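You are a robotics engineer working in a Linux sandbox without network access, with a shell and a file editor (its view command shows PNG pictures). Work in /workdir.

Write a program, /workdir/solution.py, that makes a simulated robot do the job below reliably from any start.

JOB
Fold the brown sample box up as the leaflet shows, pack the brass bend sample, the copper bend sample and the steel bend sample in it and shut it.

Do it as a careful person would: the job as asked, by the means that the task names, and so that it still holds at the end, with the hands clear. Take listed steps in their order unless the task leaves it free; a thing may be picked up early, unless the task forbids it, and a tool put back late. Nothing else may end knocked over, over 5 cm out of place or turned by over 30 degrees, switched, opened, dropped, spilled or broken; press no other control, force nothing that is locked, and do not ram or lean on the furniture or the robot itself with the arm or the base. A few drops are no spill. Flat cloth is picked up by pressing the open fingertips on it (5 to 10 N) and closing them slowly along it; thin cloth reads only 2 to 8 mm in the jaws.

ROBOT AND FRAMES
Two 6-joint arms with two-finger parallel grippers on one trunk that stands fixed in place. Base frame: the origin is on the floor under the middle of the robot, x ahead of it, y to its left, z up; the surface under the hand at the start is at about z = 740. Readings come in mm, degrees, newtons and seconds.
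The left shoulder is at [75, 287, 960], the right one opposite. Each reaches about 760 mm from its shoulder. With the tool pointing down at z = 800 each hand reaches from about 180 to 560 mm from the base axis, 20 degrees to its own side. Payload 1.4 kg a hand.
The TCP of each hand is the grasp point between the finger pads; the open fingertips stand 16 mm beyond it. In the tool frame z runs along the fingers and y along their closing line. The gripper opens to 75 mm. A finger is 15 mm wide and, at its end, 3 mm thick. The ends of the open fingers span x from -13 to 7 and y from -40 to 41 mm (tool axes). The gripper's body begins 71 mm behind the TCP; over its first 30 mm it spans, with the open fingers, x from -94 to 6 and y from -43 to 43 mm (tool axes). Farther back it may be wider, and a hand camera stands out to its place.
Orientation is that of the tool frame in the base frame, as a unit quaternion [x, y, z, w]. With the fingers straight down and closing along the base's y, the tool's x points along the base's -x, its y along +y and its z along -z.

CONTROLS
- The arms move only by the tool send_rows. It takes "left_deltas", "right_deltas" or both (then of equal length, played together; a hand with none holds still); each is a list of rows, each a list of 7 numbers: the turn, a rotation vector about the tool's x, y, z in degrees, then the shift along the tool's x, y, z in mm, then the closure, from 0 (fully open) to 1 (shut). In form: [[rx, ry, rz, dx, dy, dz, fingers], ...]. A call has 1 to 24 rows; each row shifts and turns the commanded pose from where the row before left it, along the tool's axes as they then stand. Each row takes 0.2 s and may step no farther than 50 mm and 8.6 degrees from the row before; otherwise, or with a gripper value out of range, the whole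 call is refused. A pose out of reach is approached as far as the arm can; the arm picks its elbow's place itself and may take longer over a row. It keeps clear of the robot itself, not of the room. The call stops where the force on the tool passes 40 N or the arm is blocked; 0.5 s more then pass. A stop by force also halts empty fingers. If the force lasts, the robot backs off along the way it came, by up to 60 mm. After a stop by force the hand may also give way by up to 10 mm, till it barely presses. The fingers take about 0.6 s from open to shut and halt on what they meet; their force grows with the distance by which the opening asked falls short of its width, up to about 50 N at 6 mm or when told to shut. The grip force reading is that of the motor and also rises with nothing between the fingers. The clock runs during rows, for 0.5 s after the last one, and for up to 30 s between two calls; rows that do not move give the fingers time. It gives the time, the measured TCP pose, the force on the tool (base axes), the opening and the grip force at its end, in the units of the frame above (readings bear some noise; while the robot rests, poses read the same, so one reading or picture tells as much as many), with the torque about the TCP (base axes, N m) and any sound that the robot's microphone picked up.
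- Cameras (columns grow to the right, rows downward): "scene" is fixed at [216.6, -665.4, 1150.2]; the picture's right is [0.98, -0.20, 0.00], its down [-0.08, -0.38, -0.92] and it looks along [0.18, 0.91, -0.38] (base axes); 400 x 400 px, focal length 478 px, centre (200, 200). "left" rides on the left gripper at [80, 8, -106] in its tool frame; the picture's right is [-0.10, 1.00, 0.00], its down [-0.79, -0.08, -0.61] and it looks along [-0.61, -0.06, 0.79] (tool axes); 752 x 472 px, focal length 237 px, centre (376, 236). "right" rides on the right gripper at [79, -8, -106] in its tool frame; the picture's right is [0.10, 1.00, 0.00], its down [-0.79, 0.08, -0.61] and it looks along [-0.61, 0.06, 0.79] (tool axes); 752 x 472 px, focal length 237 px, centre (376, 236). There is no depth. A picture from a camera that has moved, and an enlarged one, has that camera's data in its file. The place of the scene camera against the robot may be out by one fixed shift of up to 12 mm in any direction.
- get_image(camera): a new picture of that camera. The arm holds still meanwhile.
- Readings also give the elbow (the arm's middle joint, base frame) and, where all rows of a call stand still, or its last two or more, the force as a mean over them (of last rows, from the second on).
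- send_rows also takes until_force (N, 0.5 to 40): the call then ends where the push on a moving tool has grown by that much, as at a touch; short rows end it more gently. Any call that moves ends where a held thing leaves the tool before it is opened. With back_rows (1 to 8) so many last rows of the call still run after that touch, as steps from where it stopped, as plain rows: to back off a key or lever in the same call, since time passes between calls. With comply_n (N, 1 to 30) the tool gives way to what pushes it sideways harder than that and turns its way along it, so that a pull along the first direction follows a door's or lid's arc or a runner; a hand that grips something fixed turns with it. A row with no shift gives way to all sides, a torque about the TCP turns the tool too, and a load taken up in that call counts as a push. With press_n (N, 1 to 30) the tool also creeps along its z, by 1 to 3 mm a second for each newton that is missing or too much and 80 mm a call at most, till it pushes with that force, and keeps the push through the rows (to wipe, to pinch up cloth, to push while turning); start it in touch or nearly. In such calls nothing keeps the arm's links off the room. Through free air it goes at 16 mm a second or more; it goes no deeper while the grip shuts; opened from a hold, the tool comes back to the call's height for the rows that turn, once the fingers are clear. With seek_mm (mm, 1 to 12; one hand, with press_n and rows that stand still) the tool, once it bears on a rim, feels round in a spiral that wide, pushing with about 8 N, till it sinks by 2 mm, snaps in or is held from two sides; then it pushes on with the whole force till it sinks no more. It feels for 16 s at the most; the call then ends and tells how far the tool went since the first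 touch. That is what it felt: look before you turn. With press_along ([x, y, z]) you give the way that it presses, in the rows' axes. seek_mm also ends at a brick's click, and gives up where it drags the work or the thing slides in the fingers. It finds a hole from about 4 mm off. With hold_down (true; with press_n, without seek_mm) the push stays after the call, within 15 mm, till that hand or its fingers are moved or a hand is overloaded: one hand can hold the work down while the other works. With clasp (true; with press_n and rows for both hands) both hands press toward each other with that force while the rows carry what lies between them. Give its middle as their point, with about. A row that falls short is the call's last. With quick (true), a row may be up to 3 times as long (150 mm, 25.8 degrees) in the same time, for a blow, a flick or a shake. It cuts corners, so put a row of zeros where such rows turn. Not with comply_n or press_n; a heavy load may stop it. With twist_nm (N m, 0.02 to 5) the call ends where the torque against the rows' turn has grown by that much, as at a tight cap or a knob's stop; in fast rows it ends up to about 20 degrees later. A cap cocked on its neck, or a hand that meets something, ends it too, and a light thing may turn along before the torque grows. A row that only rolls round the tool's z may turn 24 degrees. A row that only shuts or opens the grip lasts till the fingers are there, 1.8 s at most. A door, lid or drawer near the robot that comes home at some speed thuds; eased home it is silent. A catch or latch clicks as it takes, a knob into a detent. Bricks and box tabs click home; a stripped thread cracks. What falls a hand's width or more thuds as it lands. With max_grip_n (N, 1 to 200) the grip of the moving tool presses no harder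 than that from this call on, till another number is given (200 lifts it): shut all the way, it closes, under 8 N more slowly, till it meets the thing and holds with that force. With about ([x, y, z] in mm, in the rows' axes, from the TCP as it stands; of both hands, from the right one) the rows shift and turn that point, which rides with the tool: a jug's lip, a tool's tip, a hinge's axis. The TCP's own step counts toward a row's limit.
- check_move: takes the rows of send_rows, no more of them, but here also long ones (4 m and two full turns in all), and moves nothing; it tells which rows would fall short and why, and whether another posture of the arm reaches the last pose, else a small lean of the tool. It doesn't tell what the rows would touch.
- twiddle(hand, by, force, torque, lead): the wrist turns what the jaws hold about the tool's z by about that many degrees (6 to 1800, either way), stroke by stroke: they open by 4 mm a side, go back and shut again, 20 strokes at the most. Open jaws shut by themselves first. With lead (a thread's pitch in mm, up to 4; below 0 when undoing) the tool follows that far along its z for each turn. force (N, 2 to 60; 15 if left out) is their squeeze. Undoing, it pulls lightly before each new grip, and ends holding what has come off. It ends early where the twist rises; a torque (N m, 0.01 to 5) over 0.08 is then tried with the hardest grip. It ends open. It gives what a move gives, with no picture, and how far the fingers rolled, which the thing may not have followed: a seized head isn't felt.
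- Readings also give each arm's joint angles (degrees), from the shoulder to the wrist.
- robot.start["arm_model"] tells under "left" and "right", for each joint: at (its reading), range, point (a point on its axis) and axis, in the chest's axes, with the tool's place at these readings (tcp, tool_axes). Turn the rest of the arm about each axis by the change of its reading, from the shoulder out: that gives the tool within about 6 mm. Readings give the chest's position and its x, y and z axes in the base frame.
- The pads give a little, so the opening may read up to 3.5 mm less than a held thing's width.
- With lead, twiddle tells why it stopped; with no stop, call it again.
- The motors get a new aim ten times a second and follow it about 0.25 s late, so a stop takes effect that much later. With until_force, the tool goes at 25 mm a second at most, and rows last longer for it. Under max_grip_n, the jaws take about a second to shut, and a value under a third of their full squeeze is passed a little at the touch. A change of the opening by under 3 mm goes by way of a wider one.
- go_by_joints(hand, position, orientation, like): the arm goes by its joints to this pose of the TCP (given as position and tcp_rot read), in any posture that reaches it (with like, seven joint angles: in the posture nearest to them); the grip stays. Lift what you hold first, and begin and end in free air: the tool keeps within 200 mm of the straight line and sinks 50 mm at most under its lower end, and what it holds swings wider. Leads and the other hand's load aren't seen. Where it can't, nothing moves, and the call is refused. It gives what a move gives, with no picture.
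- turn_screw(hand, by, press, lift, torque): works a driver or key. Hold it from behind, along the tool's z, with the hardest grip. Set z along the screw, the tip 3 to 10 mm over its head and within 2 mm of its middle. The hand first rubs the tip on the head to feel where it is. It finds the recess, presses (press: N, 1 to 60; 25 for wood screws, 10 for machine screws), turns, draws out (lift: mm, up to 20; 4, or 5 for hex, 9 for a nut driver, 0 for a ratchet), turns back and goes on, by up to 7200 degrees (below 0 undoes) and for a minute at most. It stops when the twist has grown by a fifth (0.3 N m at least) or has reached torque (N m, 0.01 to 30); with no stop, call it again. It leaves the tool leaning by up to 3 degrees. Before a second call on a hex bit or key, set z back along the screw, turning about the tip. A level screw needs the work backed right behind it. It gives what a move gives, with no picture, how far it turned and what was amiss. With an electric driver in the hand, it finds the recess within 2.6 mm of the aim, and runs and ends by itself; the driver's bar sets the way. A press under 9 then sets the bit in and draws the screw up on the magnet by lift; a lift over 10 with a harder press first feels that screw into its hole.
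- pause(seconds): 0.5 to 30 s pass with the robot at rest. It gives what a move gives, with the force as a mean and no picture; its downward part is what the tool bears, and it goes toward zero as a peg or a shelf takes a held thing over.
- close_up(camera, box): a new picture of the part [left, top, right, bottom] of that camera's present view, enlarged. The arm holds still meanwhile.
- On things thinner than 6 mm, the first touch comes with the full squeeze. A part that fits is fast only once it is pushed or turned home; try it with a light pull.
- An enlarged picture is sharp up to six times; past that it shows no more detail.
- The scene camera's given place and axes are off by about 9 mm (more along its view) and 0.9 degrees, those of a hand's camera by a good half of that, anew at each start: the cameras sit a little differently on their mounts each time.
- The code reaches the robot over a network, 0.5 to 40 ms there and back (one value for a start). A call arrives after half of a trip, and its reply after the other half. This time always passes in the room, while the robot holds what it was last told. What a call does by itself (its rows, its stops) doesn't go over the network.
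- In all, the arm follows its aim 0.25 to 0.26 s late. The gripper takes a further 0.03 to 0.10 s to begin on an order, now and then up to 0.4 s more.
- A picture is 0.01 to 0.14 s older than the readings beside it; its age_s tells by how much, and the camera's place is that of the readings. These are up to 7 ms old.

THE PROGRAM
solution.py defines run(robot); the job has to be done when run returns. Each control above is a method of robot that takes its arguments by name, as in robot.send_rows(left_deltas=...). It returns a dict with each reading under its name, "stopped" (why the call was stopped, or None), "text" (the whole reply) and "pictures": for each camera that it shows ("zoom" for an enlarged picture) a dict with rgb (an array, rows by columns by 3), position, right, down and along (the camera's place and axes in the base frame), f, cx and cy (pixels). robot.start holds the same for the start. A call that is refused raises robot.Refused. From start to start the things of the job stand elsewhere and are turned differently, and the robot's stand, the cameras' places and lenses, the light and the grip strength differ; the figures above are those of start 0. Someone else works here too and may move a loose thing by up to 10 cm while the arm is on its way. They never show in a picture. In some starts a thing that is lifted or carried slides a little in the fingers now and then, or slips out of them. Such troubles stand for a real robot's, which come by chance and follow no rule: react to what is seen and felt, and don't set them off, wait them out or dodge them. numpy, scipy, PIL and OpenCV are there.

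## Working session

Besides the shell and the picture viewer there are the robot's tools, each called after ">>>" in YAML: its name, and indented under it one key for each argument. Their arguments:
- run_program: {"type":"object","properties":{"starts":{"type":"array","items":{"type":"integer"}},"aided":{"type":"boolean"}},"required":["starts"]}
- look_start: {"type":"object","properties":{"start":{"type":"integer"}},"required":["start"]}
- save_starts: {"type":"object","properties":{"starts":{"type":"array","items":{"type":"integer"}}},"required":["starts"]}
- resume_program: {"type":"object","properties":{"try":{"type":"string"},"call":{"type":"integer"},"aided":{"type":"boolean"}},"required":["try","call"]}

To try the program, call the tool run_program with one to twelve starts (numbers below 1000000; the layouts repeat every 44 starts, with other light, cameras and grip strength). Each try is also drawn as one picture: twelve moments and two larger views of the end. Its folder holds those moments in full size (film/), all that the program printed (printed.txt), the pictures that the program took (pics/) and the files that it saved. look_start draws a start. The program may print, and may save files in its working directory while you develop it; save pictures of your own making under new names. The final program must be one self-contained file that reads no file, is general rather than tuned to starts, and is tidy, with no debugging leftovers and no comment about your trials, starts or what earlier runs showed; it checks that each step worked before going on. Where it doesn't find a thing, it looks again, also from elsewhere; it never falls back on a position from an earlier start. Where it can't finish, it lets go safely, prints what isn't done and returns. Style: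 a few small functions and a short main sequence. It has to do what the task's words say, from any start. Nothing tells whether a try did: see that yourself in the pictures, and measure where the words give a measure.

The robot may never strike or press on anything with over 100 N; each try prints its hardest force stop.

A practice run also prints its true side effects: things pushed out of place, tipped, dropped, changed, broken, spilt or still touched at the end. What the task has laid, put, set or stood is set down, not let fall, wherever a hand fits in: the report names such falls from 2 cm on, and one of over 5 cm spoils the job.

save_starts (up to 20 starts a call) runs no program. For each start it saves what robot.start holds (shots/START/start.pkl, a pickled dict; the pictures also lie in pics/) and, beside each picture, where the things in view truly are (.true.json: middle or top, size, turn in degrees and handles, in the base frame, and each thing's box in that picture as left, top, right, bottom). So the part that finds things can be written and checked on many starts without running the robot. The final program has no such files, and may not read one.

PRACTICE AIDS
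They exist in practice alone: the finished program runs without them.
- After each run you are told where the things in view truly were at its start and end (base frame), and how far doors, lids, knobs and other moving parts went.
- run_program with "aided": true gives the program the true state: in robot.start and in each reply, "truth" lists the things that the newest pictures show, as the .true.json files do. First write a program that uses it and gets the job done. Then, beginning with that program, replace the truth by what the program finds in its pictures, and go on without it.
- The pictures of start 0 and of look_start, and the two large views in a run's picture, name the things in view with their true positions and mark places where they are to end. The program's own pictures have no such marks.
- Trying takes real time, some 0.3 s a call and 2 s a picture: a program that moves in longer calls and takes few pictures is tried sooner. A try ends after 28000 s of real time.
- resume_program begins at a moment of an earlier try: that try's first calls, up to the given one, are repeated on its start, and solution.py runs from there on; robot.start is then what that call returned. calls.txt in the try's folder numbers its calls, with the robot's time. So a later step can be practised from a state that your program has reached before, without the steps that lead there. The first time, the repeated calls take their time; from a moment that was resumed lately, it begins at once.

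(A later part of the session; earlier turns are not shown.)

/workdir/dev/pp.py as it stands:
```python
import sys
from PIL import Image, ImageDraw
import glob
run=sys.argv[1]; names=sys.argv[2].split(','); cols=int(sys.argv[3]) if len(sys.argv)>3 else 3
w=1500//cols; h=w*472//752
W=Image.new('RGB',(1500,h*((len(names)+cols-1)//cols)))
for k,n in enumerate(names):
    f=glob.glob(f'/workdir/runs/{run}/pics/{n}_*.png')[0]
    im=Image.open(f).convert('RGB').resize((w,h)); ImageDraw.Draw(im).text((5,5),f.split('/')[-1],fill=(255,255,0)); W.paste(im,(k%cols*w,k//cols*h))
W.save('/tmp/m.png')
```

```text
truly, parts that move: brown sample box left side turns from 90 (shut) to 0 (open) degrees: 0 at the start, 0 to 138.5 on the way, 89.6 at the end; brown sample box left back ear turns from 90 (shut) to 0 (open) degrees: 0 at the start, -6.9 to 172 on the way, 89.6 at the end; brown sample box left front ear turns from 90 (shut) to 0 (open) degrees: 0 at the start, -6.9 to 165.7 on the way, 89.6 at the end; brown sample box back wall turns from 90 (shut) to 0 (open) degrees: -0 at the start, -0.5 to 90.5 on the way, 87.6 at the end; brown sample box inner wall turns from 90 (shut) to 0 (open) degrees: 0 at the start, 0 to 110.8 on the way, 93.4 at the end; brown sample box front wall turns from 90 (shut) to 0 (open) degrees: -0 at the start, -0.2 to 91.3 on the way, 89.5 at the end; brown sample box wall top turns from 90 (shut) to 0 (open) degrees: 0 at the start, 0 to 98 on the way, 85.7 at the end; brown sample box left lid wing turns from 90 (shut) to 0 (open) degrees: 0 at the start, 0 to 150.1 on the way, 88 at the end

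start 61: the program ran to its end; ended at 1488 s after 1748 calls; force stops 2, the hardest at 40 N; side effects: none; picture: runs/088_start61/film.png
truly, at the start (base frame, mm): brown sample box middle [286.0, 229.0, 741.0], turned -9.0 degrees; brass bend sample middle [438.0, -103.0, 749.0], turned -159.0 degrees; brown sample box inside top [287.0, 231.0, 743.0], turned -9.0 degrees; copper bend sample middle [211.0, -69.0, 749.0], turned -111.0 degrees; steel bend sample middle [340.0, -74.0, 749.0], turned 4.0 degrees; brown sample box inner wall middle [262.0, 64.0, 741.0], turned to -0.0 degrees (shut 90.0, open 0.0); brown sample box wall top middle [266.0, 92.0, 741.0], turned to -0.0 degrees (shut 90.0, open 0.0); brown sample box front wall middle [270.0, 120.0, 741.0], turned to -0.0 degrees (shut 90.0, open 0.0); brown sample box right front ear middle [373.0, 105.0, 741.0], turned to -0.0 degrees (shut 90.0, open 0.0); brown sample box right side middle [390.0, 213.0, 741.0], turned to -0.0 degrees (shut 90.0, open 0.0); brown sample box left front ear middle [167.0, 136.0, 741.0], turned to -0.0 degrees (shut 90.0, open 0.0); brown sample box back wall middle [303.0, 338.0, 741.0], turned to -0.0 degrees (shut 90.0, open 0.0); brown sample box right back ear middle [406.0, 322.0, 741.0], turned to 0.0 degrees (shut 90.0, open 0.0); brown sample box left side middle [183.0, 244.0, 741.0], turned to -0.0 degrees (shut 90.0, open 0.0); brown sample box left back ear middle [199.0, 352.0, 741.0], turned to 0.0 degrees (shut 90.0, open 0.0); brown sample box lid middle [318.0, 441.0, 741.0], turned to 0.0 degrees (shut 90.0, open 0.0)
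truly, at the end (base frame, mm): brown sample box middle [394.0, 37.0, 741.0], turned -1.0 degrees; brown sample box inside top [394.0, 39.0, 743.0], turned -1.0 degrees; leaflet middle [603.0, 377.0, 873.0], turned -86.0 degrees; brown sample box left back ear middle [344.0, 118.0, 767.0], turned to 89.7 degrees (shut 90.0, open 0.0); brown sample box back wall middle [395.0, 122.0, 767.0], turned to 87.6 degrees (shut 90.0, open 0.0); brown sample box wall top middle [394.0, -44.0, 793.0], turned to 80.9 degrees (shut 90.0, open 0.0); brown sample box left front ear middle [344.0, -43.0, 767.0], turned to 89.6 degrees (shut 90.0, open 0.0); brown sample box front wall middle [394.0, -47.0, 767.0], turned to 89.5 degrees (shut 90.0, open 0.0); brown sample box inner wall middle [394.0, -40.0, 768.0], turned to 98.2 degrees (shut 90.0, open 0.0); brown sample box lid middle [394.0, 44.0, 790.0], turned to 94.2 degrees (shut 90.0, open 0.0); brown sample box left lid wing middle [321.0, 42.0, 770.0], turned to 92.3 degrees (shut 90.0, open 0.0); brown sample box left side middle [315.0, 38.0, 767.0], turned to 89.6 degrees (shut 90.0, open 0.0); brown sample box right side middle [473.0, 36.0, 767.0], turned to 89.6 degrees (shut 90.0, open 0.0); blue model gripper middle [410.0, 770.0, 753.0], turned 90.0 degrees
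truly, parts that move: brown sample box inner wall turns from 90 (shut) to 0 (open) degrees: -0 at the start, -0 to 109.6 on the way, 98.2 at the end; brown sample box wall top turns from 90 (shut) to 0 (open) degrees: -0 at the start, -0 to 96.5 on the way, 80.9 at the end; brown sample box front wall turns from 90 (shut) to 0 (open) degrees: -0 at the start, -0.1 to 91.2 on the way, 89.5 at the end; brown sample box right front ear turns from 90 (shut) to 0 (open) degrees: -0 at the start, -7.3 to 161.3 on the way, 89.6 at the end; brown sample box right side turns from 90 (shut) to 0 (open) degrees: -0 at the start, -0 to 138.6 on the way, 89.6 at the end; brown sample box left front ear turns from 90 (shut) to 0 (open) degrees: -0 at the start, -11.6 to 159.2 on the way, 89.6 at the end; brown sample box back wall turns from 90 (shut) to 0 (open) degrees: -0 at the start, -0.4 to 90.5 on the way, 87.6 at the end; brown sample box right back ear turns from 90 (shut) to 0 (open) degrees: 0 at the start, -7.3 to 172 on the way, 89.7 at the end
raise_sides: stopped in row 12 (left hand): the force on the tool passed its limit at 40 N (the readings are from after the stop); the commanded pose is now the measured one
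raise_sides: stopped in row 3 (left hand): the force on the tool passed its limit at 40 N (the readings are from after the stop); the commanded pose is now the measured one

start 64: the program ran to its end; ended at 1223 s after 1505 calls; force stops 0; side effects: none; picture: runs/088_start64/film.png
truly, at the start (base frame, mm): brown sample box middle [340.0, 142.0, 742.0], turned 8.0 degrees; brass bend sample middle [454.0, -63.0, 749.0], turned -8.0 degrees; brown sample box inside top [340.0, 144.0, 743.0], turned 8.0 degrees; copper bend sample middle [419.0, -132.0, 749.0], turned 3.0 degrees; steel bend sample middle [588.0, -89.0, 749.0], turned 93.0 degrees; brown sample box left side middle [236.0, 128.0, 742.0], turned to -0.0 degrees (shut 90.0, open 0.0); brown sample box inner wall middle [362.0, -24.0, 742.0], turned to 0.0 degrees (shut 90.0, open 0.0); brown sample box back wall middle [325.0, 251.0, 742.0], turned to -0.1 degrees (shut 90.0, open 0.0); brown sample box left back ear middle [222.0, 236.0, 742.0], turned to -0.0 degrees (shut 90.0, open 0.0); brown sample box wall top middle [359.0, 5.0, 742.0], turned to 0.0 degrees (shut 90.0, open 0.0); brown sample box left front ear middle [251.0, 19.0, 742.0], turned to 0.0 degrees (shut 90.0, open 0.0); brown sample box front wall middle [355.0, 33.0, 742.0], turned to 0.0 degrees (shut 90.0, open 0.0); brown sample box right side middle [444.0, 156.0, 742.0], turned to -0.0 degrees (shut 90.0, open 0.0); brown sample box right back ear middle [429.0, 264.0, 742.0], turned to -0.0 degrees (shut 90.0, open 0.0); brown sample box lid middle [311.0, 354.0, 741.0], turned to 0.1 degrees (shut 90.0, open 0.0); brown sample box left lid wing middle [217.0, 345.0, 741.0], turned to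 0.0 degrees (shut 90.0, open 0.0)
truly, at the end (base frame, mm): brown sample box inside top [402.0, 37.0, 743.0], turned 1.0 degrees; brown sample box left back ear middle [351.0, 115.0, 767.0], turned to 89.6 degrees (shut 90.0, open 0.0); brown sample box back wall middle [401.0, 119.0, 767.0], turned to 89.7 degrees (shut 90.0, open 0.0); brown sample box wall top middle [404.0, -46.0, 793.0], turned to 80.4 degrees (shut 90.0, open 0.0); brown sample box left front ear middle [354.0, -46.0, 767.0], turned to 89.6 degrees (shut 90.0, open 0.0); brown sample box front wall middle [404.0, -49.0, 767.0], turned to 89.5 degrees (shut 90.0, open 0.0); brown sample box inner wall middle [404.0, -42.0, 768.0], turned to 98.8 degrees (shut 90.0, open 0.0); brown sample box lid middle [402.0, 40.0, 790.0], turned to 92.0 degrees (shut 90.0, open 0.0); brown sample box left lid wing middle [329.0, 37.0, 770.0], turned to 92.1 degrees (shut 90.0, open 0.0); brown sample box left side middle [323.0, 34.0, 767.0], turned to 89.4 degrees (shut 90.0, open 0.0); brown sample box right side middle [482.0, 36.0, 767.0], turned to 89.4 degrees (shut 90.0, open 0.0)
truly, parts that move: brown sample box left side turns from 90 (shut) to 0 (open) degrees: -0 at the start, -0 to 137.4 on the way, 89.4 at the end; brown sample box inner wall turns from 90 (shut) to 0 (open) degrees: 0 at the start, -0.2 to 112.4 on the way, 98.8 at the end; brown sample box back wall turns from 90 (shut) to 0 (open) degrees: -0.1 at the start, -0.2 to 90.5 on the way, 89.7 at the end; brown sample box left back ear turns from 90 (shut) to 0 (open) degrees: -0 at the start, -5.2 to 172 on the way, 89.6 at the end; brown sample box wall top turns from 90 (shut) to 0 (open) degrees: 0 at the start, 0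 to 97.7 on the way, 80.4 at the end; brown sample box left front ear turns from 90 (shut) to 0 (open) degrees: 0 at the start, -5.3 to 162.4 on the way, 89.6 at the end; brown sample box front wall turns from 90 (shut) to 0 (open) degrees: 0 at the start, -0.2 to 90.6 on the way, 89.5 at the end; brown sample box right side turns from 90 (shut) to 0 (open) degrees: -0 at the start, -0 to 137 on the way, 89.4 at the end

start 66: the program ran to its end; ended at 1328 s after 1655 calls; force stops 0; side effects: none; picture: runs/088_start66/film.png
truly, at the start (base frame, mm): brown sample box middle [323.0, 74.0, 742.0], turned -26.0 degrees; brass bend sample middle [359.0, -253.0, 749.0], turned -168.0 degrees; brown sample box inside top [323.0, 76.0, 743.0], turned -26.0 degrees; copper bend sample middle [258.0, -253.0, 749.0], turned -133.0 degrees; steel bend sample middle [341.0, -173.0, 749.0], turned -4.0 degrees; brown sample box left side middle [229.0, 120.0, 742.0], turned to -0.0 degrees (shut 90.0, open 0.0); brown sample box front wall middle [274.0, -24.0, 742.0], turned to 0.0 degrees (shut 90.0, open 0.0); brown sample box left front ear middle [180.0, 22.0, 742.0], turned to 0.0 degrees (shut 90.0, open 0.0); brown sample box wall top middle [262.0, -50.0, 742.0], turned to 0.0 degrees (shut 90.0, open 0.0); brown sample box inner wall middle [249.0, -76.0, 742.0], turned to 0.0 degrees (shut 90.0, open 0.0); brown sample box right side middle [417.0, 28.0, 742.0], turned to -0.0 degrees (shut 90.0, open 0.0); brown sample box back wall middle [371.0, 173.0, 742.0], turned to -0.1 degrees (shut 90.0, open 0.0); brown sample box right front ear middle [368.0, -71.0, 742.0], turned to 0.0 degrees (shut 90.0, open 0.0); brown sample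 box left back ear middle [277.0, 218.0, 742.0], turned to -0.0 degrees (shut 90.0, open 0.0); brown sample box right back ear middle [465.0, 126.0, 742.0], turned to -0.0 degrees (shut 90.0, open 0.0); brown sample box lid middle [417.0, 267.0, 741.0], turned to 0.1 degrees (shut 90.0, open 0.0)
truly, at the end (base frame, mm): brown sample box inside top [399.0, 43.0, 743.0], turned 2.0 degrees; brown sample box left back ear middle [346.0, 120.0, 767.0], turned to 89.7 degrees (shut 90.0, open 0.0); brown sample box back wall middle [396.0, 126.0, 767.0], turned to 87.7 degrees (shut 90.0, open 0.0); brown sample box wall top middle [402.0, -40.0, 793.0], turned to 82.1 degrees (shut 90.0, open 0.0); brown sample box front wall middle [402.0, -43.0, 767.0], turned to 89.5 degrees (shut 90.0, open 0.0); brown sample box inner wall middle [402.0, -36.0, 768.0], turned to 97.1 degrees (shut 90.0, open 0.0); blue model gripper middle [410.0, 670.0, 753.0], turned 90.0 degrees; brown sample box lid middle [399.0, 48.0, 790.0], turned to 94.2 degrees (shut 90.0, open 0.0); brown sample box left lid wing middle [326.0, 43.0, 770.0], turned to 92.8 degrees (shut 90.0, open 0.0); brown sample box left side middle [320.0, 38.0, 767.0], turned to 89.6 degrees (shut 90.0, open 0.0); brown sample box right side middle [479.0, 44.0, 767.0], turned to 89.6 degrees (shut 90.0, open 0.0)
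truly, parts that move: brown sample box left side turns from 90 (shut) to 0 (open) degrees: -0 at the start, -0 to 138.8 on the way, 89.6 at the end; brown sample box front wall turns from 90 (shut) to 0 (open) degrees: 0 at the start, -0.1 to 91.2 on the way, 89.5 at the end; brown sample box left front ear turns from 90 (shut) to 0 (open) degrees: 0 at the start, -7.5 to 162 on the way, 89.6 at the end; brown sample box wall top turns from 90 (shut) to 0 (open) degrees: 0 at the start, 0 to 97.6 on the way, 82.1 at the end; brown sample box inner wall turns from 90 (shut) to 0 (open) degrees: 0 at the start, 0 to 109.7 on the way, 97.1 at the end; brown sample box right side turns from 90 (shut) to 0 (open) degrees: -0 at the start, -0 to 137.8 on the way, 89.6 at the end; brown sample box back wall turns from 90 (shut) to 0 (open) degrees: -0.1 at the start, -0.3 to 90.5 on the way, 87.7 at the end; brown sample box right front ear turns from 90 (shut) to 0 (open) degrees: 0 at the start, -5.8 to 164.1 on the way, 89.6 at the end

start 67: the program ran to its end; ended at 1141 s after 1247 calls; force stops 1, the hardest at 40 N; side effects: none; picture: runs/088_start67/film.png
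truly, at the start (base frame, mm): brown sample box middle [341.0, -20.0, 742.0], turned 9.0 degrees; brass bend sample middle [333.0, -184.0, 752.0], turned -53.0 degrees; brown sample box inside top [341.0, -18.0, 743.0], turned 9.0 degrees; copper bend sample middle [585.0, -88.0, 749.0], turned 42.0 degrees; steel bend sample middle [486.0, -199.0, 749.0], turned 156.0 degrees; brown sample box left back ear middle [221.0, 71.0, 741.0], turned to 0.0 degrees (shut 90.0, open 0.0); brown sample box back wall middle [324.0, 88.0, 741.0], turned to 0.0 degrees (shut 90.0, open 0.0); brown sample box left side middle [238.0, -37.0, 741.0], turned to 0.0 degrees (shut 90.0, open 0.0); brown sample box left lid wing middle [214.0, 180.0, 741.0], turned to 0.0 degrees (shut 90.0, open 0.0); brown sample box lid middle [307.0, 191.0, 741.0], turned to 0.0 degrees (shut 90.0, open 0.0); brown sample box right back ear middle [427.0, 104.0, 741.0], turned to 0.0 degrees (shut 90.0, open 0.0); brown sample box right side middle [444.0, -4.0, 742.0], turned to -0.0 degrees (shut 90.0, open 0.0); brown sample box left front ear middle [255.0, -145.0, 742.0], turned to 0.0 degrees (shut 90.0, open 0.0); brown sample box front wall middle [358.0, -129.0, 741.0], turned to -0.0 degrees (shut 90.0, open 0.0); brown sample box wall top middle [363.0, -157.0, 741.0], turned to 0.0 degrees (shut 90.0, open 0.0); brown sample box inner wall middle [367.0, -185.0, 741.0], turned to 0.0 degrees (shut 90.0, open 0.0)
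truly, at the end (base frame, mm): brown sample box middle [370.0, 162.0, 741.0], turned 4.0 degrees; brass bend sample middle [399.0, -269.0, 749.0], turned 6.0 degrees; brown sample box inside top [370.0, 164.0, 743.0], turned 4.0 degrees; copper bend sample middle [585.0, -88.0, 749.0], turned 42.0 degrees; steel bend sample middle [504.0, -268.0, 749.0], turned 160.0 degrees; brown sample box left lid wing middle [260.0, 372.0, 742.0], turned to 0.2 degrees (shut 90.0, open 0.0); brown sample box lid middle [354.0, 376.0, 742.0], turned to -0.2 degrees (shut 90.0, open 0.0); brown sample box left back ear middle [272.0, 265.0, 764.0], turned to -0.5 degrees (shut 90.0, open 0.0); brown sample box lid flap middle [347.0, 475.0, 742.0], turned to 0.1 degrees (shut 90.0, open 0.0); brown sample box back wall middle [362.0, 272.0, 742.0], turned to 0.1 degrees (shut 90.0, open 0.0); brown sample box right lid wing middle [448.0, 386.0, 742.0], turned to 0.5 degrees (shut 90.0, open 0.0); brown sample box right back ear middle [448.0, 278.0, 766.0], turned to -0.0 degrees (shut 90.0, open 0.0); brown sample box left side middle [280.0, 156.0, 765.0], turned to 64.8 degrees (shut 90.0, open 0.0); brown sample box right side middle [456.0, 169.0, 766.0], turned to 73.8 degrees (shut 90.0, open 0.0); blue model gripper middle [375.0, 658.0, 753.0], turned 90.0 degrees; blue model gripper middle [290.0, 670.0, 753.0], turned 90.0 degrees
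truly, parts that move: brown sample box left back ear turns from 90 (shut) to 0 (open) degrees: 0 at the start, -5.9 to 0.2 on the way, -0.5 at the end; brown sample box back wall turns from 90 (shut) to 0 (open) degrees: 0 at the start, -0.1 to 2.4 on the way, 0.1 at the end; brown sample box left side turns from 90 (shut) to 0 (open) degrees: 0 at the start, 0 to 137.9 on the way, 64.8 at the end; brown sample box left lid wing turns from 90 (shut) to 0 (open) degrees: 0 at the start, 0 to 0.5 on the way, 0.2 at the end; brown sample box lid turns from 90 (shut) to 0 (open) degrees: 0 at the start, -1 to 0 on the way, -0.2 at the end; brown sample box right back ear turns from 90 (shut) to 0 (open) degrees: 0 at the start, -6.1 to 0.3 on the way, -0 at the end; brown sample box right side turns from 90 (shut) to 0 (open) degrees: -0 at the start, -0 to 137.9 on the way, 73.8 at the end; brown sample box left front ear turns from 90 (shut) to 0 (open) degrees: 0 at the start, -5.9 to 164.6 on the way, 84.3 at the end
raise_sides: stopped in row 12 (right hand): the arm was blocked (hand on something outside); the commanded pose is now the measured one
roll_front: the front wall does not hold the sides
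roll_front: the front wall is not to be made out
roll_front: the front wall is not to be made out
roll_front: the front wall is not to be made out
roll_front: the front wall is not to be made out
roll_front: the front wall is not to be made out
roll_front: the front wall is not to be made out
roll_front: the front wall is not to be made out
roll_front: the front wall is not to be made out
roll_front: the front wall is not to be made out
Not done: roll front, fold back ears, pack samples, crease lid, shut box

start 69: the program ran to its end; ended at 1367 s after 1657 calls; force stops 1, the hardest at 40 N; side effects: none; picture: runs/088_start69/film.png
truly, at the start (base frame, mm): brown sample box middle [467.0, 234.0, 742.0], turned -12.0 degrees; brass bend sample middle [576.0, 14.0, 749.0], turned 134.0 degrees; brown sample box inside top [467.0, 235.0, 743.0], turned -12.0 degrees; copper bend sample middle [421.0, -39.0, 749.0], turned -151.0 degrees; steel bend sample middle [570.0, -67.0, 749.0], turned -178.0 degrees; brown sample box left side middle [365.0, 256.0, 742.0], turned to -0.0 degrees (shut 90.0, open 0.0); brown sample box left front ear middle [342.0, 148.0, 742.0], turned to 0.0 degrees (shut 90.0, open 0.0); brown sample box front wall middle [444.0, 126.0, 742.0], turned to 0.0 degrees (shut 90.0, open 0.0); brown sample box wall top middle [438.0, 98.0, 742.0], turned to 0.0 degrees (shut 90.0, open 0.0); brown sample box left back ear middle [388.0, 363.0, 742.0], turned to -0.0 degrees (shut 90.0, open 0.0); brown sample box inner wall middle [432.0, 70.0, 742.0], turned to 0.0 degrees (shut 90.0, open 0.0); brown sample box back wall middle [490.0, 341.0, 742.0], turned to -0.1 degrees (shut 90.0, open 0.0); brown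 sample box right side middle [569.0, 212.0, 742.0], turned to -0.0 degrees (shut 90.0, open 0.0); brown sample box right front ear middle [546.0, 104.0, 742.0], turned to 0.0 degrees (shut 90.0, open 0.0); brown sample box left lid wing middle [420.0, 466.0, 741.0], turned to 0.0 degrees (shut 90.0, open 0.0); brown sample box right back ear middle [592.0, 319.0, 742.0], turned to -0.0 degrees (shut 90.0, open 0.0)
truly, at the end (base frame, mm): brown sample box inside top [393.0, 41.0, 743.0], turned 1.0 degrees; brown sample box left back ear middle [341.0, 119.0, 767.0], turned to 89.6 degrees (shut 90.0, open 0.0); brown sample box back wall middle [391.0, 124.0, 767.0], turned to 89.7 degrees (shut 90.0, open 0.0); brown sample box wall top middle [395.0, -41.0, 793.0], turned to 79.5 degrees (shut 90.0, open 0.0); brown sample box left front ear middle [345.0, -42.0, 767.0], turned to 89.6 degrees (shut 90.0, open 0.0); brown sample box front wall middle [395.0, -45.0, 767.0], turned to 89.5 degrees (shut 90.0, open 0.0); brown sample box inner wall middle [395.0, -37.0, 769.0], turned to 99.6 degrees (shut 90.0, open 0.0); brown sample box lid middle [393.0, 45.0, 790.0], turned to 92.0 degrees (shut 90.0, open 0.0); brown sample box left lid wing middle [319.0, 41.0, 770.0], turned to 91.5 degrees (shut 90.0, open 0.0); brown sample box left side middle [314.0, 38.0, 767.0], turned to 89.4 degrees (shut 90.0, open 0.0); brown sample box right side middle [472.0, 41.0, 767.0], turned to 89.4 degrees (shut 90.0, open 0.0)
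truly, parts that move: brown sample box left side turns from 90 (shut) to 0 (open) degrees: -0 at the start, -0 to 138.3 on the way, 89.4 at the end; brown sample box left front ear turns from 90 (shut) to 0 (open) degrees: 0 at the start, -6.8 to 161.2 on the way, 89.6 at the end; brown sample box front wall turns from 90 (shut) to 0 (open) degrees: 0 at the start, -0.1 to 90.8 on the way, 89.5 at the end; brown sample box wall top turns from 90 (shut) to 0 (open) degrees: 0 at the start, 0 to 91.5 on the way, 79.5 at the end; brown sample box left back ear turns from 90 (shut) to 0 (open) degrees: -0 at the start, -6.7 to 172 on the way, 89.6 at the end; brown sample box inner wall turns from 90 (shut) to 0 (open) degrees: 0 at the start, 0 to 110.1 on the way, 99.6 at the end; brown sample box back wall turns from 90 (shut) to 0 (open) degrees: -0.1 at the start, -0.2 to 90.5 on the way, 89.7 at the end; brown sample box right side turns from 90 (shut) to 0 (open) degrees: -0 at the start, -0 to 137.3 on the way, 89.4 at the end
crease_lid: stopped in row 3 (left hand): the force on the tool passed its limit at 40 N (the readings are from after the stop); the commanded pose is now the measured one

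start 70: the program ran to its end; ended at 1227 s after 1472 calls; force stops 0; side effects: none; picture: runs/088_start70/film.png
truly, at the start (base frame, mm): brown sample box middle [398.0, 234.0, 742.0], turned 15.0 degrees; brass bend sample middle [280.0, -148.0, 749.0], turned -61.0 degrees; brown sample box inside top [398.0, 236.0, 743.0], turned 15.0 degrees; copper bend sample middle [584.0, -212.0, 749.0], turned 49.0 degrees; steel bend sample middle [510.0, -103.0, 749.0], turned -94.0 degrees; brown sample box left side middle [297.0, 207.0, 742.0], turned to -0.0 degrees (shut 90.0, open 0.0); brown sample box left front ear middle [326.0, 101.0, 742.0], turned to 0.0 degrees (shut 90.0, open 0.0); brown sample box front wall middle [427.0, 128.0, 742.0], turned to 0.0 degrees (shut 90.0, open 0.0); brown sample box wall top middle [435.0, 101.0, 742.0], turned to 0.0 degrees (shut 90.0, open 0.0); brown sample box left back ear middle [269.0, 312.0, 742.0], turned to -0.0 degrees (shut 90.0, open 0.0); brown sample box inner wall middle [442.0, 73.0, 742.0], turned to 0.0 degrees (shut 90.0, open 0.0); brown sample box back wall middle [369.0, 340.0, 742.0], turned to -0.1 degrees (shut 90.0, open 0.0); brown sample box right side middle [499.0, 262.0, 742.0], turned to -0.0 degrees (shut 90.0, open 0.0); brown sample box right front ear middle [528.0, 156.0, 742.0], turned to 0.0 degrees (shut 90.0, open 0.0); brown sample box right back ear middle [470.0, 367.0, 742.0], turned to -0.0 degrees (shut 90.0, open 0.0); brown sample box left lid wing middle [250.0, 419.0, 741.0], turned to 0.0 degrees (shut 90.0, open 0.0)
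truly, at the end (base frame, mm): brown sample box middle [404.0, 41.0, 741.0], turned 0.0 degrees; brown sample box inside top [404.0, 43.0, 743.0], turned 0.0 degrees; brown sample box back wall middle [404.0, 125.0, 767.0], turned to 89.7 degrees (shut 90.0, open 0.0); brown sample box wall top middle [404.0, -40.0, 793.0], turned to 80.5 degrees (shut 90.0, open 0.0); brown sample box left front ear middle [354.0, -40.0, 767.0], turned to 89.6 degrees (shut 90.0, open 0.0); blue model gripper middle [375.0, 658.0, 753.0], turned 90.0 degrees; brown sample box front wall middle [403.0, -43.0, 767.0], turned to 89.5 degrees (shut 90.0, open 0.0); blue model gripper middle [290.0, 670.0, 753.0], turned 90.0 degrees; brown sample box inner wall middle [404.0, -36.0, 768.0], turned to 98.6 degrees (shut 90.0, open 0.0); blue model gripper middle [460.0, 670.0, 753.0], turned 90.0 degrees; brown sample box lid middle [404.0, 46.0, 790.0], turned to 92.1 degrees (shut 90.0, open 0.0); brown sample box left lid wing middle [331.0, 44.0, 770.0], turned to 95.0 degrees (shut 90.0, open 0.0); brown sample box left side middle [325.0, 41.0, 767.0], turned to 89.4 degrees (shut 90.0, open 0.0); brown sample box right side middle [483.0, 41.0, 767.0], turned to 89.4 degrees (shut 90.0, open 0.0); leaflet middle [667.0, 126.0, 873.0], turned -84.0 degrees
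truly, parts that move: brown sample box left side turns from 90 (shut) to 0 (open) degrees: -0 at the start, -0 to 139.3 on the way, 89.4 at the end; brown sample box left front ear turns from 90 (shut) to 0 (open) degrees: 0 at the start, -8.8 to 159.7 on the way, 89.6 at the end; brown sample box front wall turns from 90 (shut) to 0 (open) degrees: 0 at the start, -0.2 to 91.3 on the way, 89.5 at the end; brown sample box wall top turns from 90 (shut) to 0 (open) degrees: 0 at the start, 0 to 98.1 on the way, 80.5 at the end; brown sample box left back ear turns from 90 (shut) to 0 (open) degrees: -0 at the start, -8.8 to 172 on the way, 89.6 at the end; brown sample box inner wall turns from 90 (shut) to 0 (open) degrees: 0 at the start, 0 to 112 on the way, 98.6 at the end; brown sample box back wall turns from 90 (shut) to 0 (open) degrees: -0.1 at the start, -0.1 to 90.5 on the way, 89.7 at the end; brown sample box right side turns from 90 (shut) to 0 (open) degrees: -0 at the start, -0 to 137.4 on the way, 89.4 at the end

start 72: the program ran to its end; ended at 1146 s after 1336 calls; force stops 1, the hardest at 40 N; side effects: none; picture: runs/088_start72/film.png
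truly, at the start (base frame, mm): brown sample box middle [406.0, 95.0, 741.0], turned 3.0 degrees; brass bend sample middle [276.0, -175.0, 749.0], turned -9.0 degrees; brown sample box inside top [406.0, 96.0, 743.0], turned 3.0 degrees; copper bend sample middle [364.0, -228.0, 749.0], turned -33.0 degrees; steel bend sample middle [460.0, -228.0, 749.0], turned 99.0 degrees; brown sample box left side middle [302.0, 89.0, 741.0], turned to -0.0 degrees (shut 90.0, open 0.0); brown sample box left front ear middle [308.0, -21.0, 741.0], turned to -0.0 degrees (shut 90.0, open 0.0); brown sample box left back ear middle [296.0, 198.0, 741.0], turned to 0.0 degrees (shut 90.0, open 0.0); brown sample box front wall middle [412.0, -15.0, 741.0], turned to -0.0 degrees (shut 90.0, open 0.0); brown sample box back wall middle [400.0, 204.0, 741.0], turned to -0.0 degrees (shut 90.0, open 0.0); brown sample box wall top middle [414.0, -44.0, 741.0], turned to -0.0 degrees (shut 90.0, open 0.0); brown sample box inner wall middle [416.0, -72.0, 741.0], turned to -0.0 degrees (shut 90.0, open 0.0); brown sample box right side middle [511.0, 100.0, 741.0], turned to -0.0 degrees (shut 90.0, open 0.0); brown sample box right front ear middle [517.0, -9.0, 741.0], turned to -0.0 degrees (shut 90.0, open 0.0); brown sample box right back ear middle [505.0, 209.0, 741.0], turned to 0.0 degrees (shut 90.0, open 0.0); brown sample box left lid wing middle [300.0, 307.0, 741.0], turned to 0.0 degrees (shut 90.0, open 0.0)
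truly, at the end (base frame, mm): brown sample box inside top [399.0, 42.0, 743.0], turned 3.0 degrees; brown sample box left back ear middle [344.0, 118.0, 767.0], turned to 89.6 degrees (shut 90.0, open 0.0); brown sample box back wall middle [395.0, 124.0, 767.0], turned to 89.4 degrees (shut 90.0, open 0.0); brown sample box wall top middle [403.0, -41.0, 793.0], turned to 76.3 degrees (shut 90.0, open 0.0); brown sample box left front ear middle [353.0, -43.0, 767.0], turned to 89.6 degrees (shut 90.0, open 0.0); brown sample box front wall middle [403.0, -44.0, 767.0], turned to 89.6 degrees (shut 90.0, open 0.0); brown sample box inner wall middle [403.0, -37.0, 769.0], turned to 102.7 degrees (shut 90.0, open 0.0); blue model gripper middle [410.0, 670.0, 753.0], turned 90.0 degrees; brown sample box lid middle [399.0, 45.0, 790.0], turned to 92.2 degrees (shut 90.0, open 0.0); brown sample box left lid wing middle [325.0, 39.0, 770.0], turned to 93.6 degrees (shut 90.0, open 0.0); brown sample box left side middle [320.0, 36.0, 767.0], turned to 89.4 degrees (shut 90.0, open 0.0); leaflet middle [635.0, 149.0, 873.0], turned -89.0 degrees; brown sample box right side middle [478.0, 44.0, 767.0], turned to 89.4 degrees (shut 90.0, open 0.0)
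truly, parts that move: brown sample box left side turns from 90 (shut) to 0 (open) degrees: -0 at the start, -0 to 139.4 on the way, 89.4 at the end; brown sample box left front ear turns from 90 (shut) to 0 (open) degrees: -0 at the start, -9 to 158.7 on the way, 89.6 at the end; brown sample box left back ear turns from 90 (shut) to 0 (open) degrees: 0 at the start, -9 to 172 on the way, 89.6 at the end; brown sample box front wall turns from 90 (shut) to 0 (open) degrees: -0 at the start, -0.1 to 91.3 on the way, 89.6 at the end; brown sample box back wall turns from 90 (shut) to 0 (open) degrees: -0 at the start, -0.4 to 90.5 on the way, 89.4 at the end; brown sample box wall top turns from 90 (shut) to 0 (open) degrees: -0 at the start, -0 to 80.2 on the way, 76.3 at the end; brown sample box inner wall turns from 90 (shut) to 0 (open) degrees: -0 at the start, -0 to 109.7 on the way, 102.7 at the end; brown sample box right side turns from 90 (shut) to 0 (open) degrees: -0 at the start, -0 to 137.2 on the way, 89.4 at the end
roll_front: stopped in row 5 (right hand): the force on the tool passed its limit at 40 N (the readings are from after the stop); the commanded pose is now the measured one

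start 74: the program ran to its end; ended at 1286 s after 1569 calls; force stops 0; side effects: none; picture: runs/088_start74/film.png
truly, at the start (base frame, mm): brown sample box middle [486.0, 232.0, 742.0], turned 5.0 degrees; brass bend sample middle [361.0, 79.0, 749.0], turned -60.0 degrees; brown sample box inside top [486.0, 234.0, 743.0], turned 5.0 degrees; copper bend sample middle [527.0, -14.0, 749.0], turned 99.0 degrees; steel bend sample middle [426.0, -34.0, 749.0], turned 87.0 degrees; brown sample box left side middle [381.0, 222.0, 742.0], turned to -0.0 degrees (shut 90.0, open 0.0); brown sample box left back ear middle [372.0, 331.0, 742.0], turned to -0.0 degrees (shut 90.0, open 0.0); brown sample box left front ear middle [392.0, 113.0, 742.0], turned to 0.0 degrees (shut 90.0, open 0.0); brown sample box back wall middle [476.0, 341.0, 742.0], turned to -0.1 degrees (shut 90.0, open 0.0); brown sample box front wall middle [496.0, 123.0, 742.0], turned to 0.0 degrees (shut 90.0, open 0.0); brown sample box wall top middle [499.0, 94.0, 742.0], turned to 0.0 degrees (shut 90.0, open 0.0); brown sample box left lid wing middle [372.0, 440.0, 741.0], turned to 0.0 degrees (shut 90.0, open 0.0); brown sample box inner wall middle [501.0, 66.0, 742.0], turned to 0.0 degrees (shut 90.0, open 0.0); brown sample box lid middle [466.0, 446.0, 741.0], turned to 0.1 degrees (shut 90.0, open 0.0); brown sample box right side middle [590.0, 242.0, 742.0], turned to -0.0 degrees (shut 90.0, open 0.0); brown sample box right back ear middle [580.0, 351.0, 742.0], turned to -0.0 degrees (shut 90.0, open 0.0)
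truly, at the end (base frame, mm): brown sample box middle [402.0, 37.0, 741.0], turned -1.0 degrees; brown sample box inside top [402.0, 38.0, 743.0], turned -1.0 degrees; brown sample box left back ear middle [353.0, 118.0, 767.0], turned to 89.6 degrees (shut 90.0, open 0.0); brown sample box back wall middle [404.0, 121.0, 767.0], turned to 89.3 degrees (shut 90.0, open 0.0); brown sample box wall top middle [401.0, -44.0, 793.0], turned to 82.2 degrees (shut 90.0, open 0.0); brown sample box left front ear middle [351.0, -43.0, 767.0], turned to 89.6 degrees (shut 90.0, open 0.0); brown sample box front wall middle [401.0, -48.0, 767.0], turned to 89.5 degrees (shut 90.0, open 0.0); brown sample box inner wall middle [401.0, -40.0, 768.0], turned to 96.9 degrees (shut 90.0, open 0.0); brown sample box left lid wing middle [329.0, 41.0, 770.0], turned to 94.1 degrees (shut 90.0, open 0.0); brown sample box lid middle [402.0, 42.0, 790.0], turned to 92.9 degrees (shut 90.0, open 0.0); brown sample box left side middle [323.0, 38.0, 767.0], turned to 89.5 degrees (shut 90.0, open 0.0); brown sample box right side middle [482.0, 36.0, 767.0], turned to 89.5 degrees (shut 90.0, open 0.0)
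truly, parts that move: brown sample box left side turns from 90 (shut) to 0 (open) degrees: -0 at the start, -0.1 to 138 on the way, 89.5 at the end; brown sample box left back ear turns from 90 (shut) to 0 (open) degrees: -0 at the start, -6 to 172 on the way, 89.6 at the end; brown sample box left front ear turns from 90 (shut) to 0 (open) degrees: 0 at the start, -6 to 154.8 on the way, 89.6 at the end; brown sample box back wall turns from 90 (shut) to 0 (open) degrees: -0.1 at the start, -0.4 to 90.5 on the way, 89.3 at the end; brown sample box front wall turns from 90 (shut) to 0 (open) degrees: 0 at the start, -0.2 to 91.2 on the way, 89.5 at the end; brown sample box wall top turns from 90 (shut) to 0 (open) degrees: 0 at the start, 0 to 97.6 on the way, 82.2 at the end; brown sample box left lid wing turns from 90 (shut) to 0 (open) degrees: 0 at the start, 0 to 172 on the way, 94.1 at the end; brown sample box inner wall turns from 90 (shut) to 0 (open) degrees: 0 at the start, 0 to 108.7 on the way, 96.9 at the end

start 76: the program ran to its end; ended at 1173 s after 1390 calls; force stops 0; side effects: none; picture: runs/088_start76/film.png
truly, at the start (base frame, mm): brown sample box middle [405.0, 55.0, 742.0], turned -1.0 degrees; brass bend sample middle [263.0, -92.0, 749.0], turned 137.0 degrees; brown sample box inside top [405.0, 57.0, 743.0], turned -1.0 degrees; copper bend sample middle [553.0, -207.0, 749.0], turned -108.0 degrees; steel bend sample middle [350.0, -123.0, 752.0], turned -169.0 degrees; brown sample box left side middle [300.0, 57.0, 742.0], turned to 0.0 degrees (shut 90.0, open 0.0); brown sample box left front ear middle [298.0, -53.0, 742.0], turned to 0.0 degrees (shut 90.0, open 0.0); brown sample box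 left back ear middle [302.0, 166.0, 741.0], turned to 0.0 degrees (shut 90.0, open 0.0); brown sample box front wall middle [403.0, -54.0, 742.0], turned to -0.0 degrees (shut 90.0, open 0.0); brown sample box inner wall middle [402.0, -112.0, 741.0], turned to 0.0 degrees (shut 90.0, open 0.0); brown sample box back wall middle [407.0, 165.0, 742.0], turned to 0.0 degrees (shut 90.0, open 0.0); brown sample box wall top middle [402.0, -83.0, 741.0], turned to 0.0 degrees (shut 90.0, open 0.0); brown sample box left lid wing middle [314.0, 275.0, 741.0], turned to 0.0 degrees (shut 90.0, open 0.0); brown sample box right side middle [509.0, 54.0, 742.0], turned to -0.0 degrees (shut 90.0, open 0.0); brown sample box lid middle [408.0, 270.0, 741.0], turned to 0.0 degrees (shut 90.0, open 0.0); brown sample box right front ear middle [507.0, -56.0, 742.0], turned to -0.0 degrees (shut 90.0, open 0.0)
truly, at the end (base frame, mm): brown sample box middle [394.0, 42.0, 741.0], turned 1.0 degrees; brown sample box inside top [394.0, 43.0, 743.0], turned 1.0 degrees; brown sample box left back ear middle [342.0, 122.0, 767.0], turned to 89.5 degrees (shut 90.0, open 0.0); brown sample box back wall middle [393.0, 126.0, 767.0], turned to 89.1 degrees (shut 90.0, open 0.0); brown sample box wall top middle [395.0, -39.0, 793.0], turned to 80.9 degrees (shut 90.0, open 0.0); brown sample box front wall middle [395.0, -43.0, 767.0], turned to 89.5 degrees (shut 90.0, open 0.0); brown sample box inner wall middle [395.0, -36.0, 768.0], turned to 98.2 degrees (shut 90.0, open 0.0); brown sample box lid middle [394.0, 47.0, 790.0], turned to 92.7 degrees (shut 90.0, open 0.0); brown sample box left lid wing middle [323.0, 44.0, 770.0], turned to 99.9 degrees (shut 90.0, open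 0.0); brown sample box left side middle [315.0, 41.0, 767.0], turned to 89.4 degrees (shut 90.0, open 0.0); blue model gripper middle [375.0, 708.0, 753.0], turned 90.0 degrees; brown sample box right side middle [473.0, 43.0, 767.0], turned to 89.4 degrees (shut 90.0, open 0.0); blue model gripper middle [460.0, 720.0, 753.0], turned 90.0 degrees
truly, parts that move: brown sample box left side turns from 90 (shut) to 0 (open) degrees: 0 at the start, 0 to 139.5 on the way, 89.4 at the end; brown sample box left front ear turns from 90 (shut) to 0 (open) degrees: 0 at the start, -9.1 to 160.8 on the way, 89.6 at the end; brown sample box left back ear turns from 90 (shut) to 0 (open) degrees: 0 at the start, -9.1 to 172 on the way, 89.5 at the end; brown sample box front wall turns from 90 (shut) to 0 (open) degrees: -0 at the start, -0.1 to 91.3 on the way, 89.5 at the end; brown sample box inner wall turns from 90 (shut) to 0 (open) degrees: 0 at the start, 0 to 110.5 on the way, 98.2 at the end; brown sample box back wall turns from 90 (shut) to 0 (open) degrees: 0 at the start, -0.5 to 90.5 on the way, 89.1 at the end; brown sample box wall top turns from 90 (shut) to 0 (open) degrees: 0 at the start, -0.1 to 98.4 on the way, 80.9 at the end; brown sample box left lid wing turns from 90 (shut) to 0 (open) degrees: 0 at the start, 0 to 172 on the way, 99.9 at the end
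crease_lid: a pose is out of reach
```

```bash
cd /workdir && cmp solution.py dev/final_088.py && python3 - <<'E'
import glob,os,json
from PIL import Image, ImageDraw
S=[98,55,59,61,64,66,69,70,72,74,76]
W,H=376,236
m=Image.new('RGB',(W*6,H*4))
for i,s in enumerate(S):
    d=f'runs/088_start{s}/pics'
    num=lambda f:int(os.path.basename(f).split('_')[0])
    R=sorted(glob.glob(d+'/*_right.png'),key=num); L=sorted(glob.glob(d+'/*_left.png'),key=num)
    for j,f in enumerate((R[-1],L[-1])):
        im=Image.open(f).convert('RGB').resize((W,H)); ImageDraw.Draw(im).text((3,3),f'{s} {os.path.basename(f)}',fill='yellow')
        m.paste(im,((i%3*2+j)*W,i//3*H))
m.save('/tmp/ends.png')
E
ls runs/088_start67/pics | grep png | sort -n | tail -45 | tr '\n' ' '
```

```text
589_right.png 611_left.png 614_left.png 615_left.png 618_left.png 621_left.png 637_right.png 669_right.png 744_left.png 747_left.png 750_left.png 766_right.png 849_left.png 852_left.png 855_left.png 870_right.png 957_left.png 977_left.png 996_left.png 999_left.png 1002_left.png 1015_right.png 1092_left.png 1095_left.png 1098_left.png 1111_right.png 1196_left.png 1199_left.png 1208_left.png 1211_left.png 1220_left.png 1223_left.png 1232_left.png 1235_left.png 1245_left.png 1248_left.png 1257_left.png 1260_left.png 1269_left.png 1272_left.png 1281_left.png 1284_left.png 1293_left.png 1296_left.png 1306_left.png 
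```

View /tmp/ends.png

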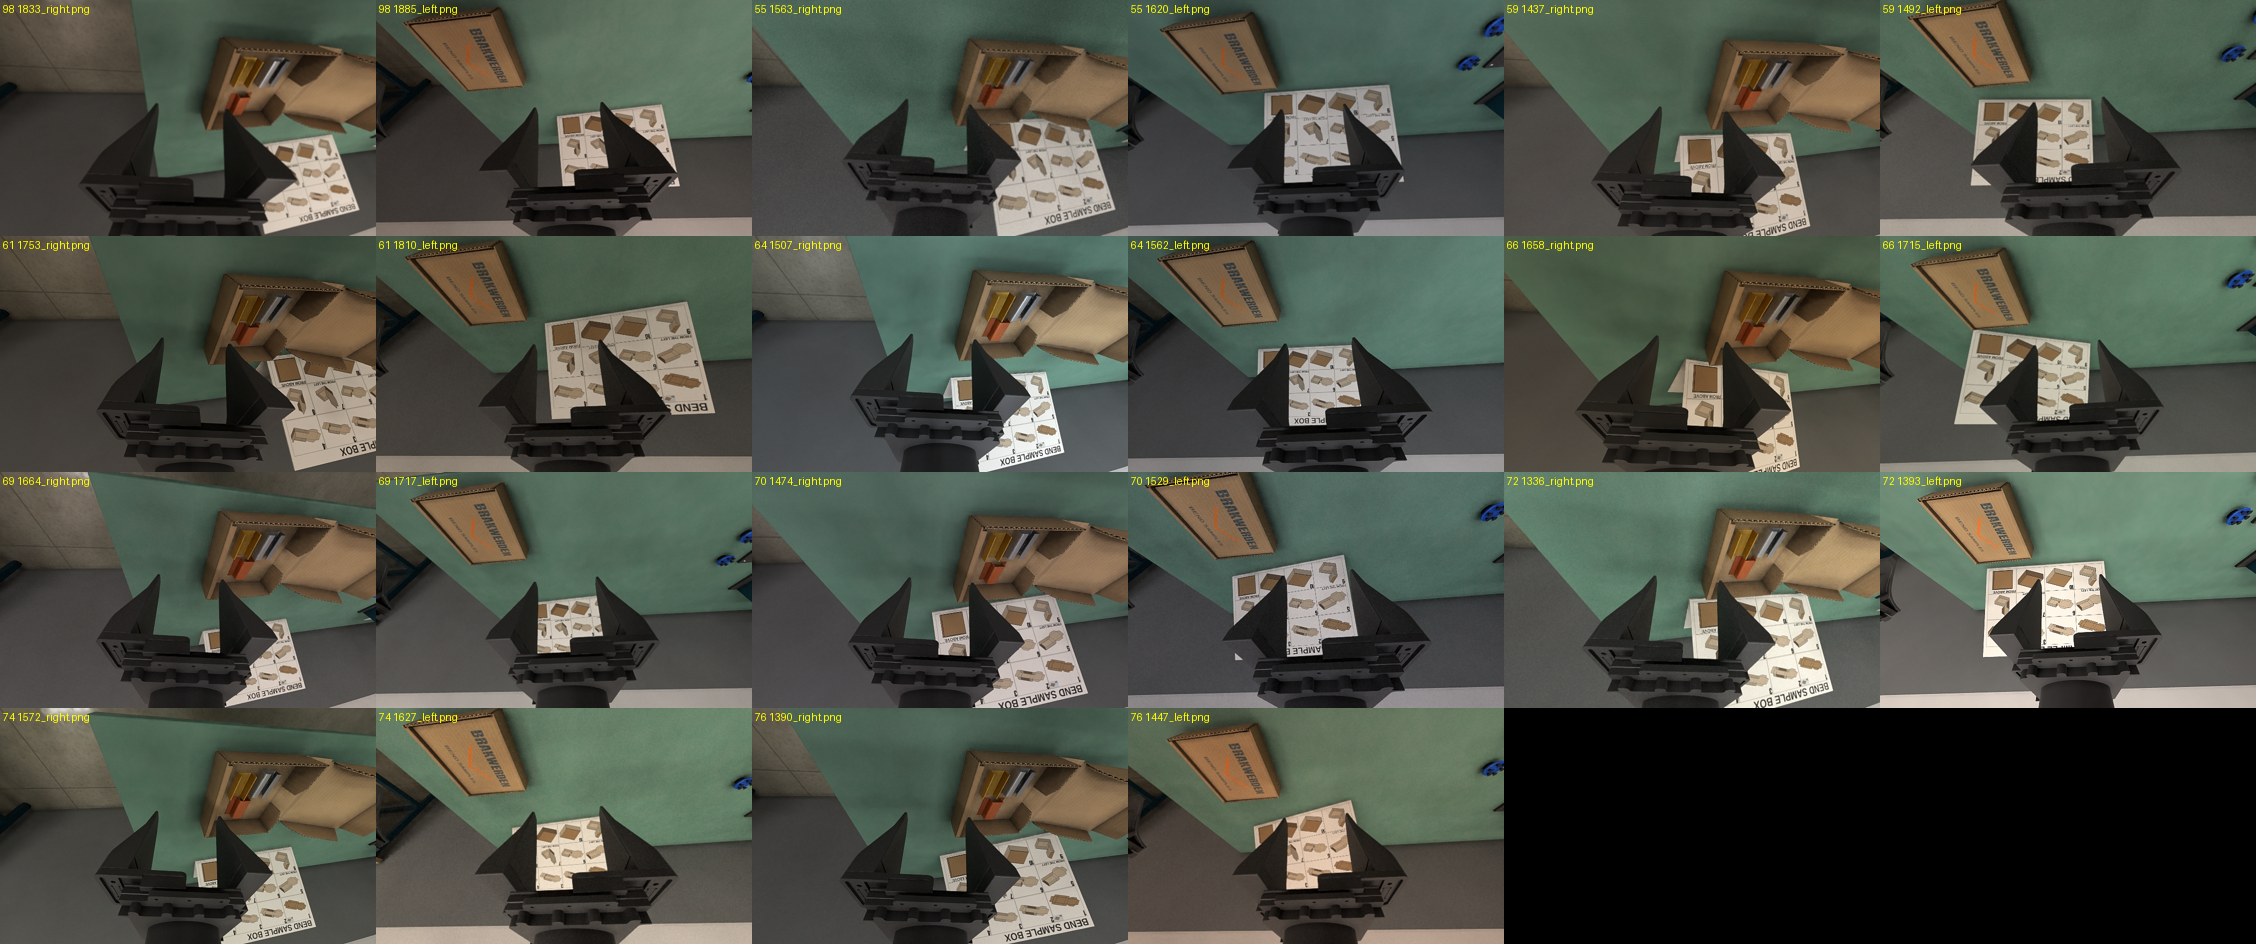

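View /workdir/runs/088_start67/film.png

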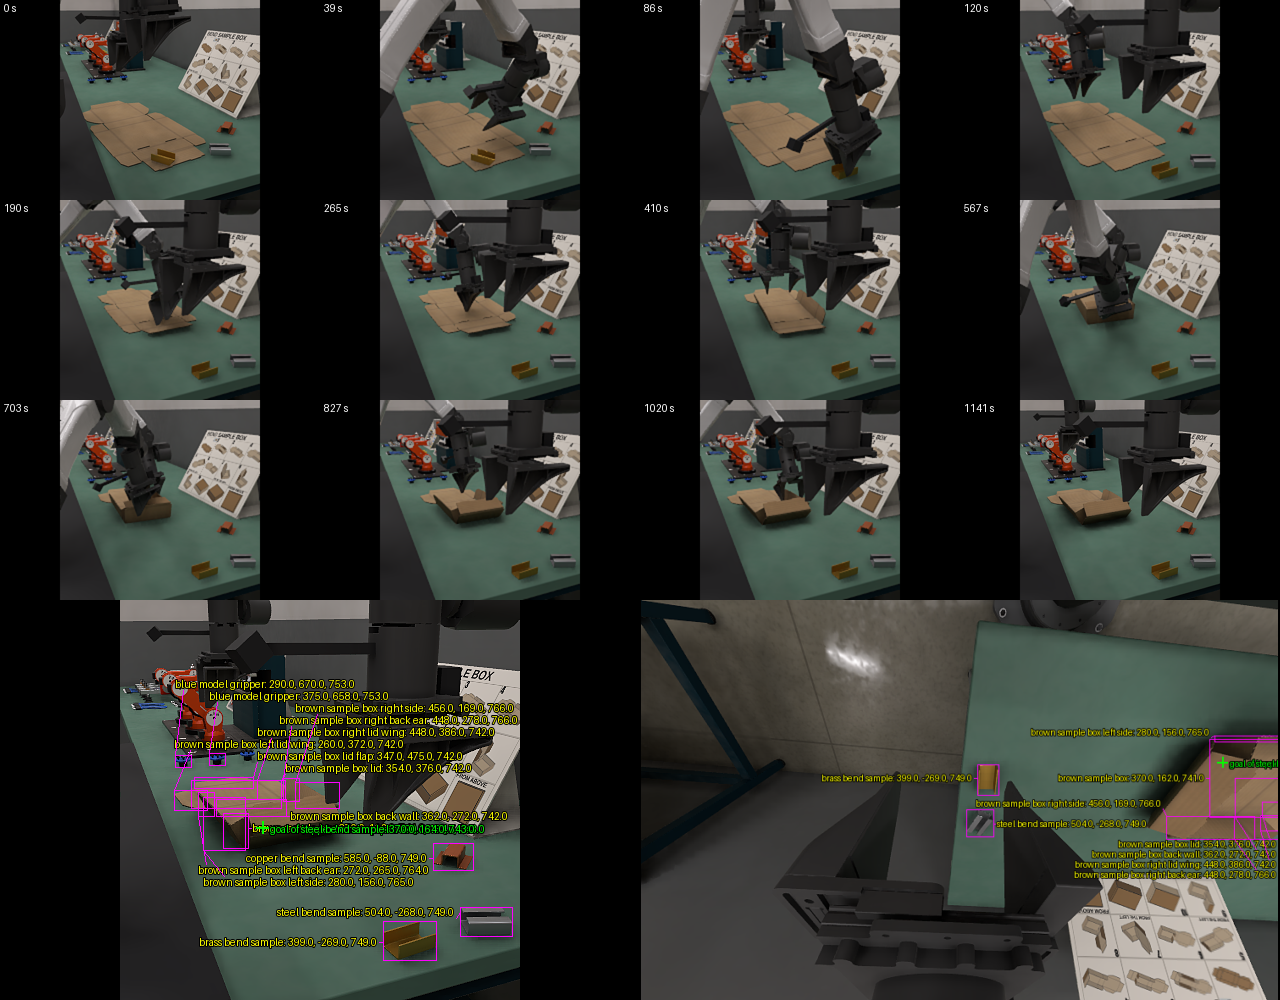

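```bash
cd /workdir && python3 dev/pp.py 088_start67 637,669,744,766,849,870,957,1015,1092,1111,1196,1211 3; grep -nE "open\(|pickle|truth|start [0-9]|trial|debug" solution.py; grep -n "print(" solution.py; cmp solution.py runs/088_start76/solution.py && echo same
```

```text
1930:            print(f'{step.__name__}: {trouble}')
1947:        print('Not done:', ', '.join(step.__name__.replace('_', ' ') for step in left_to_do))
same
```

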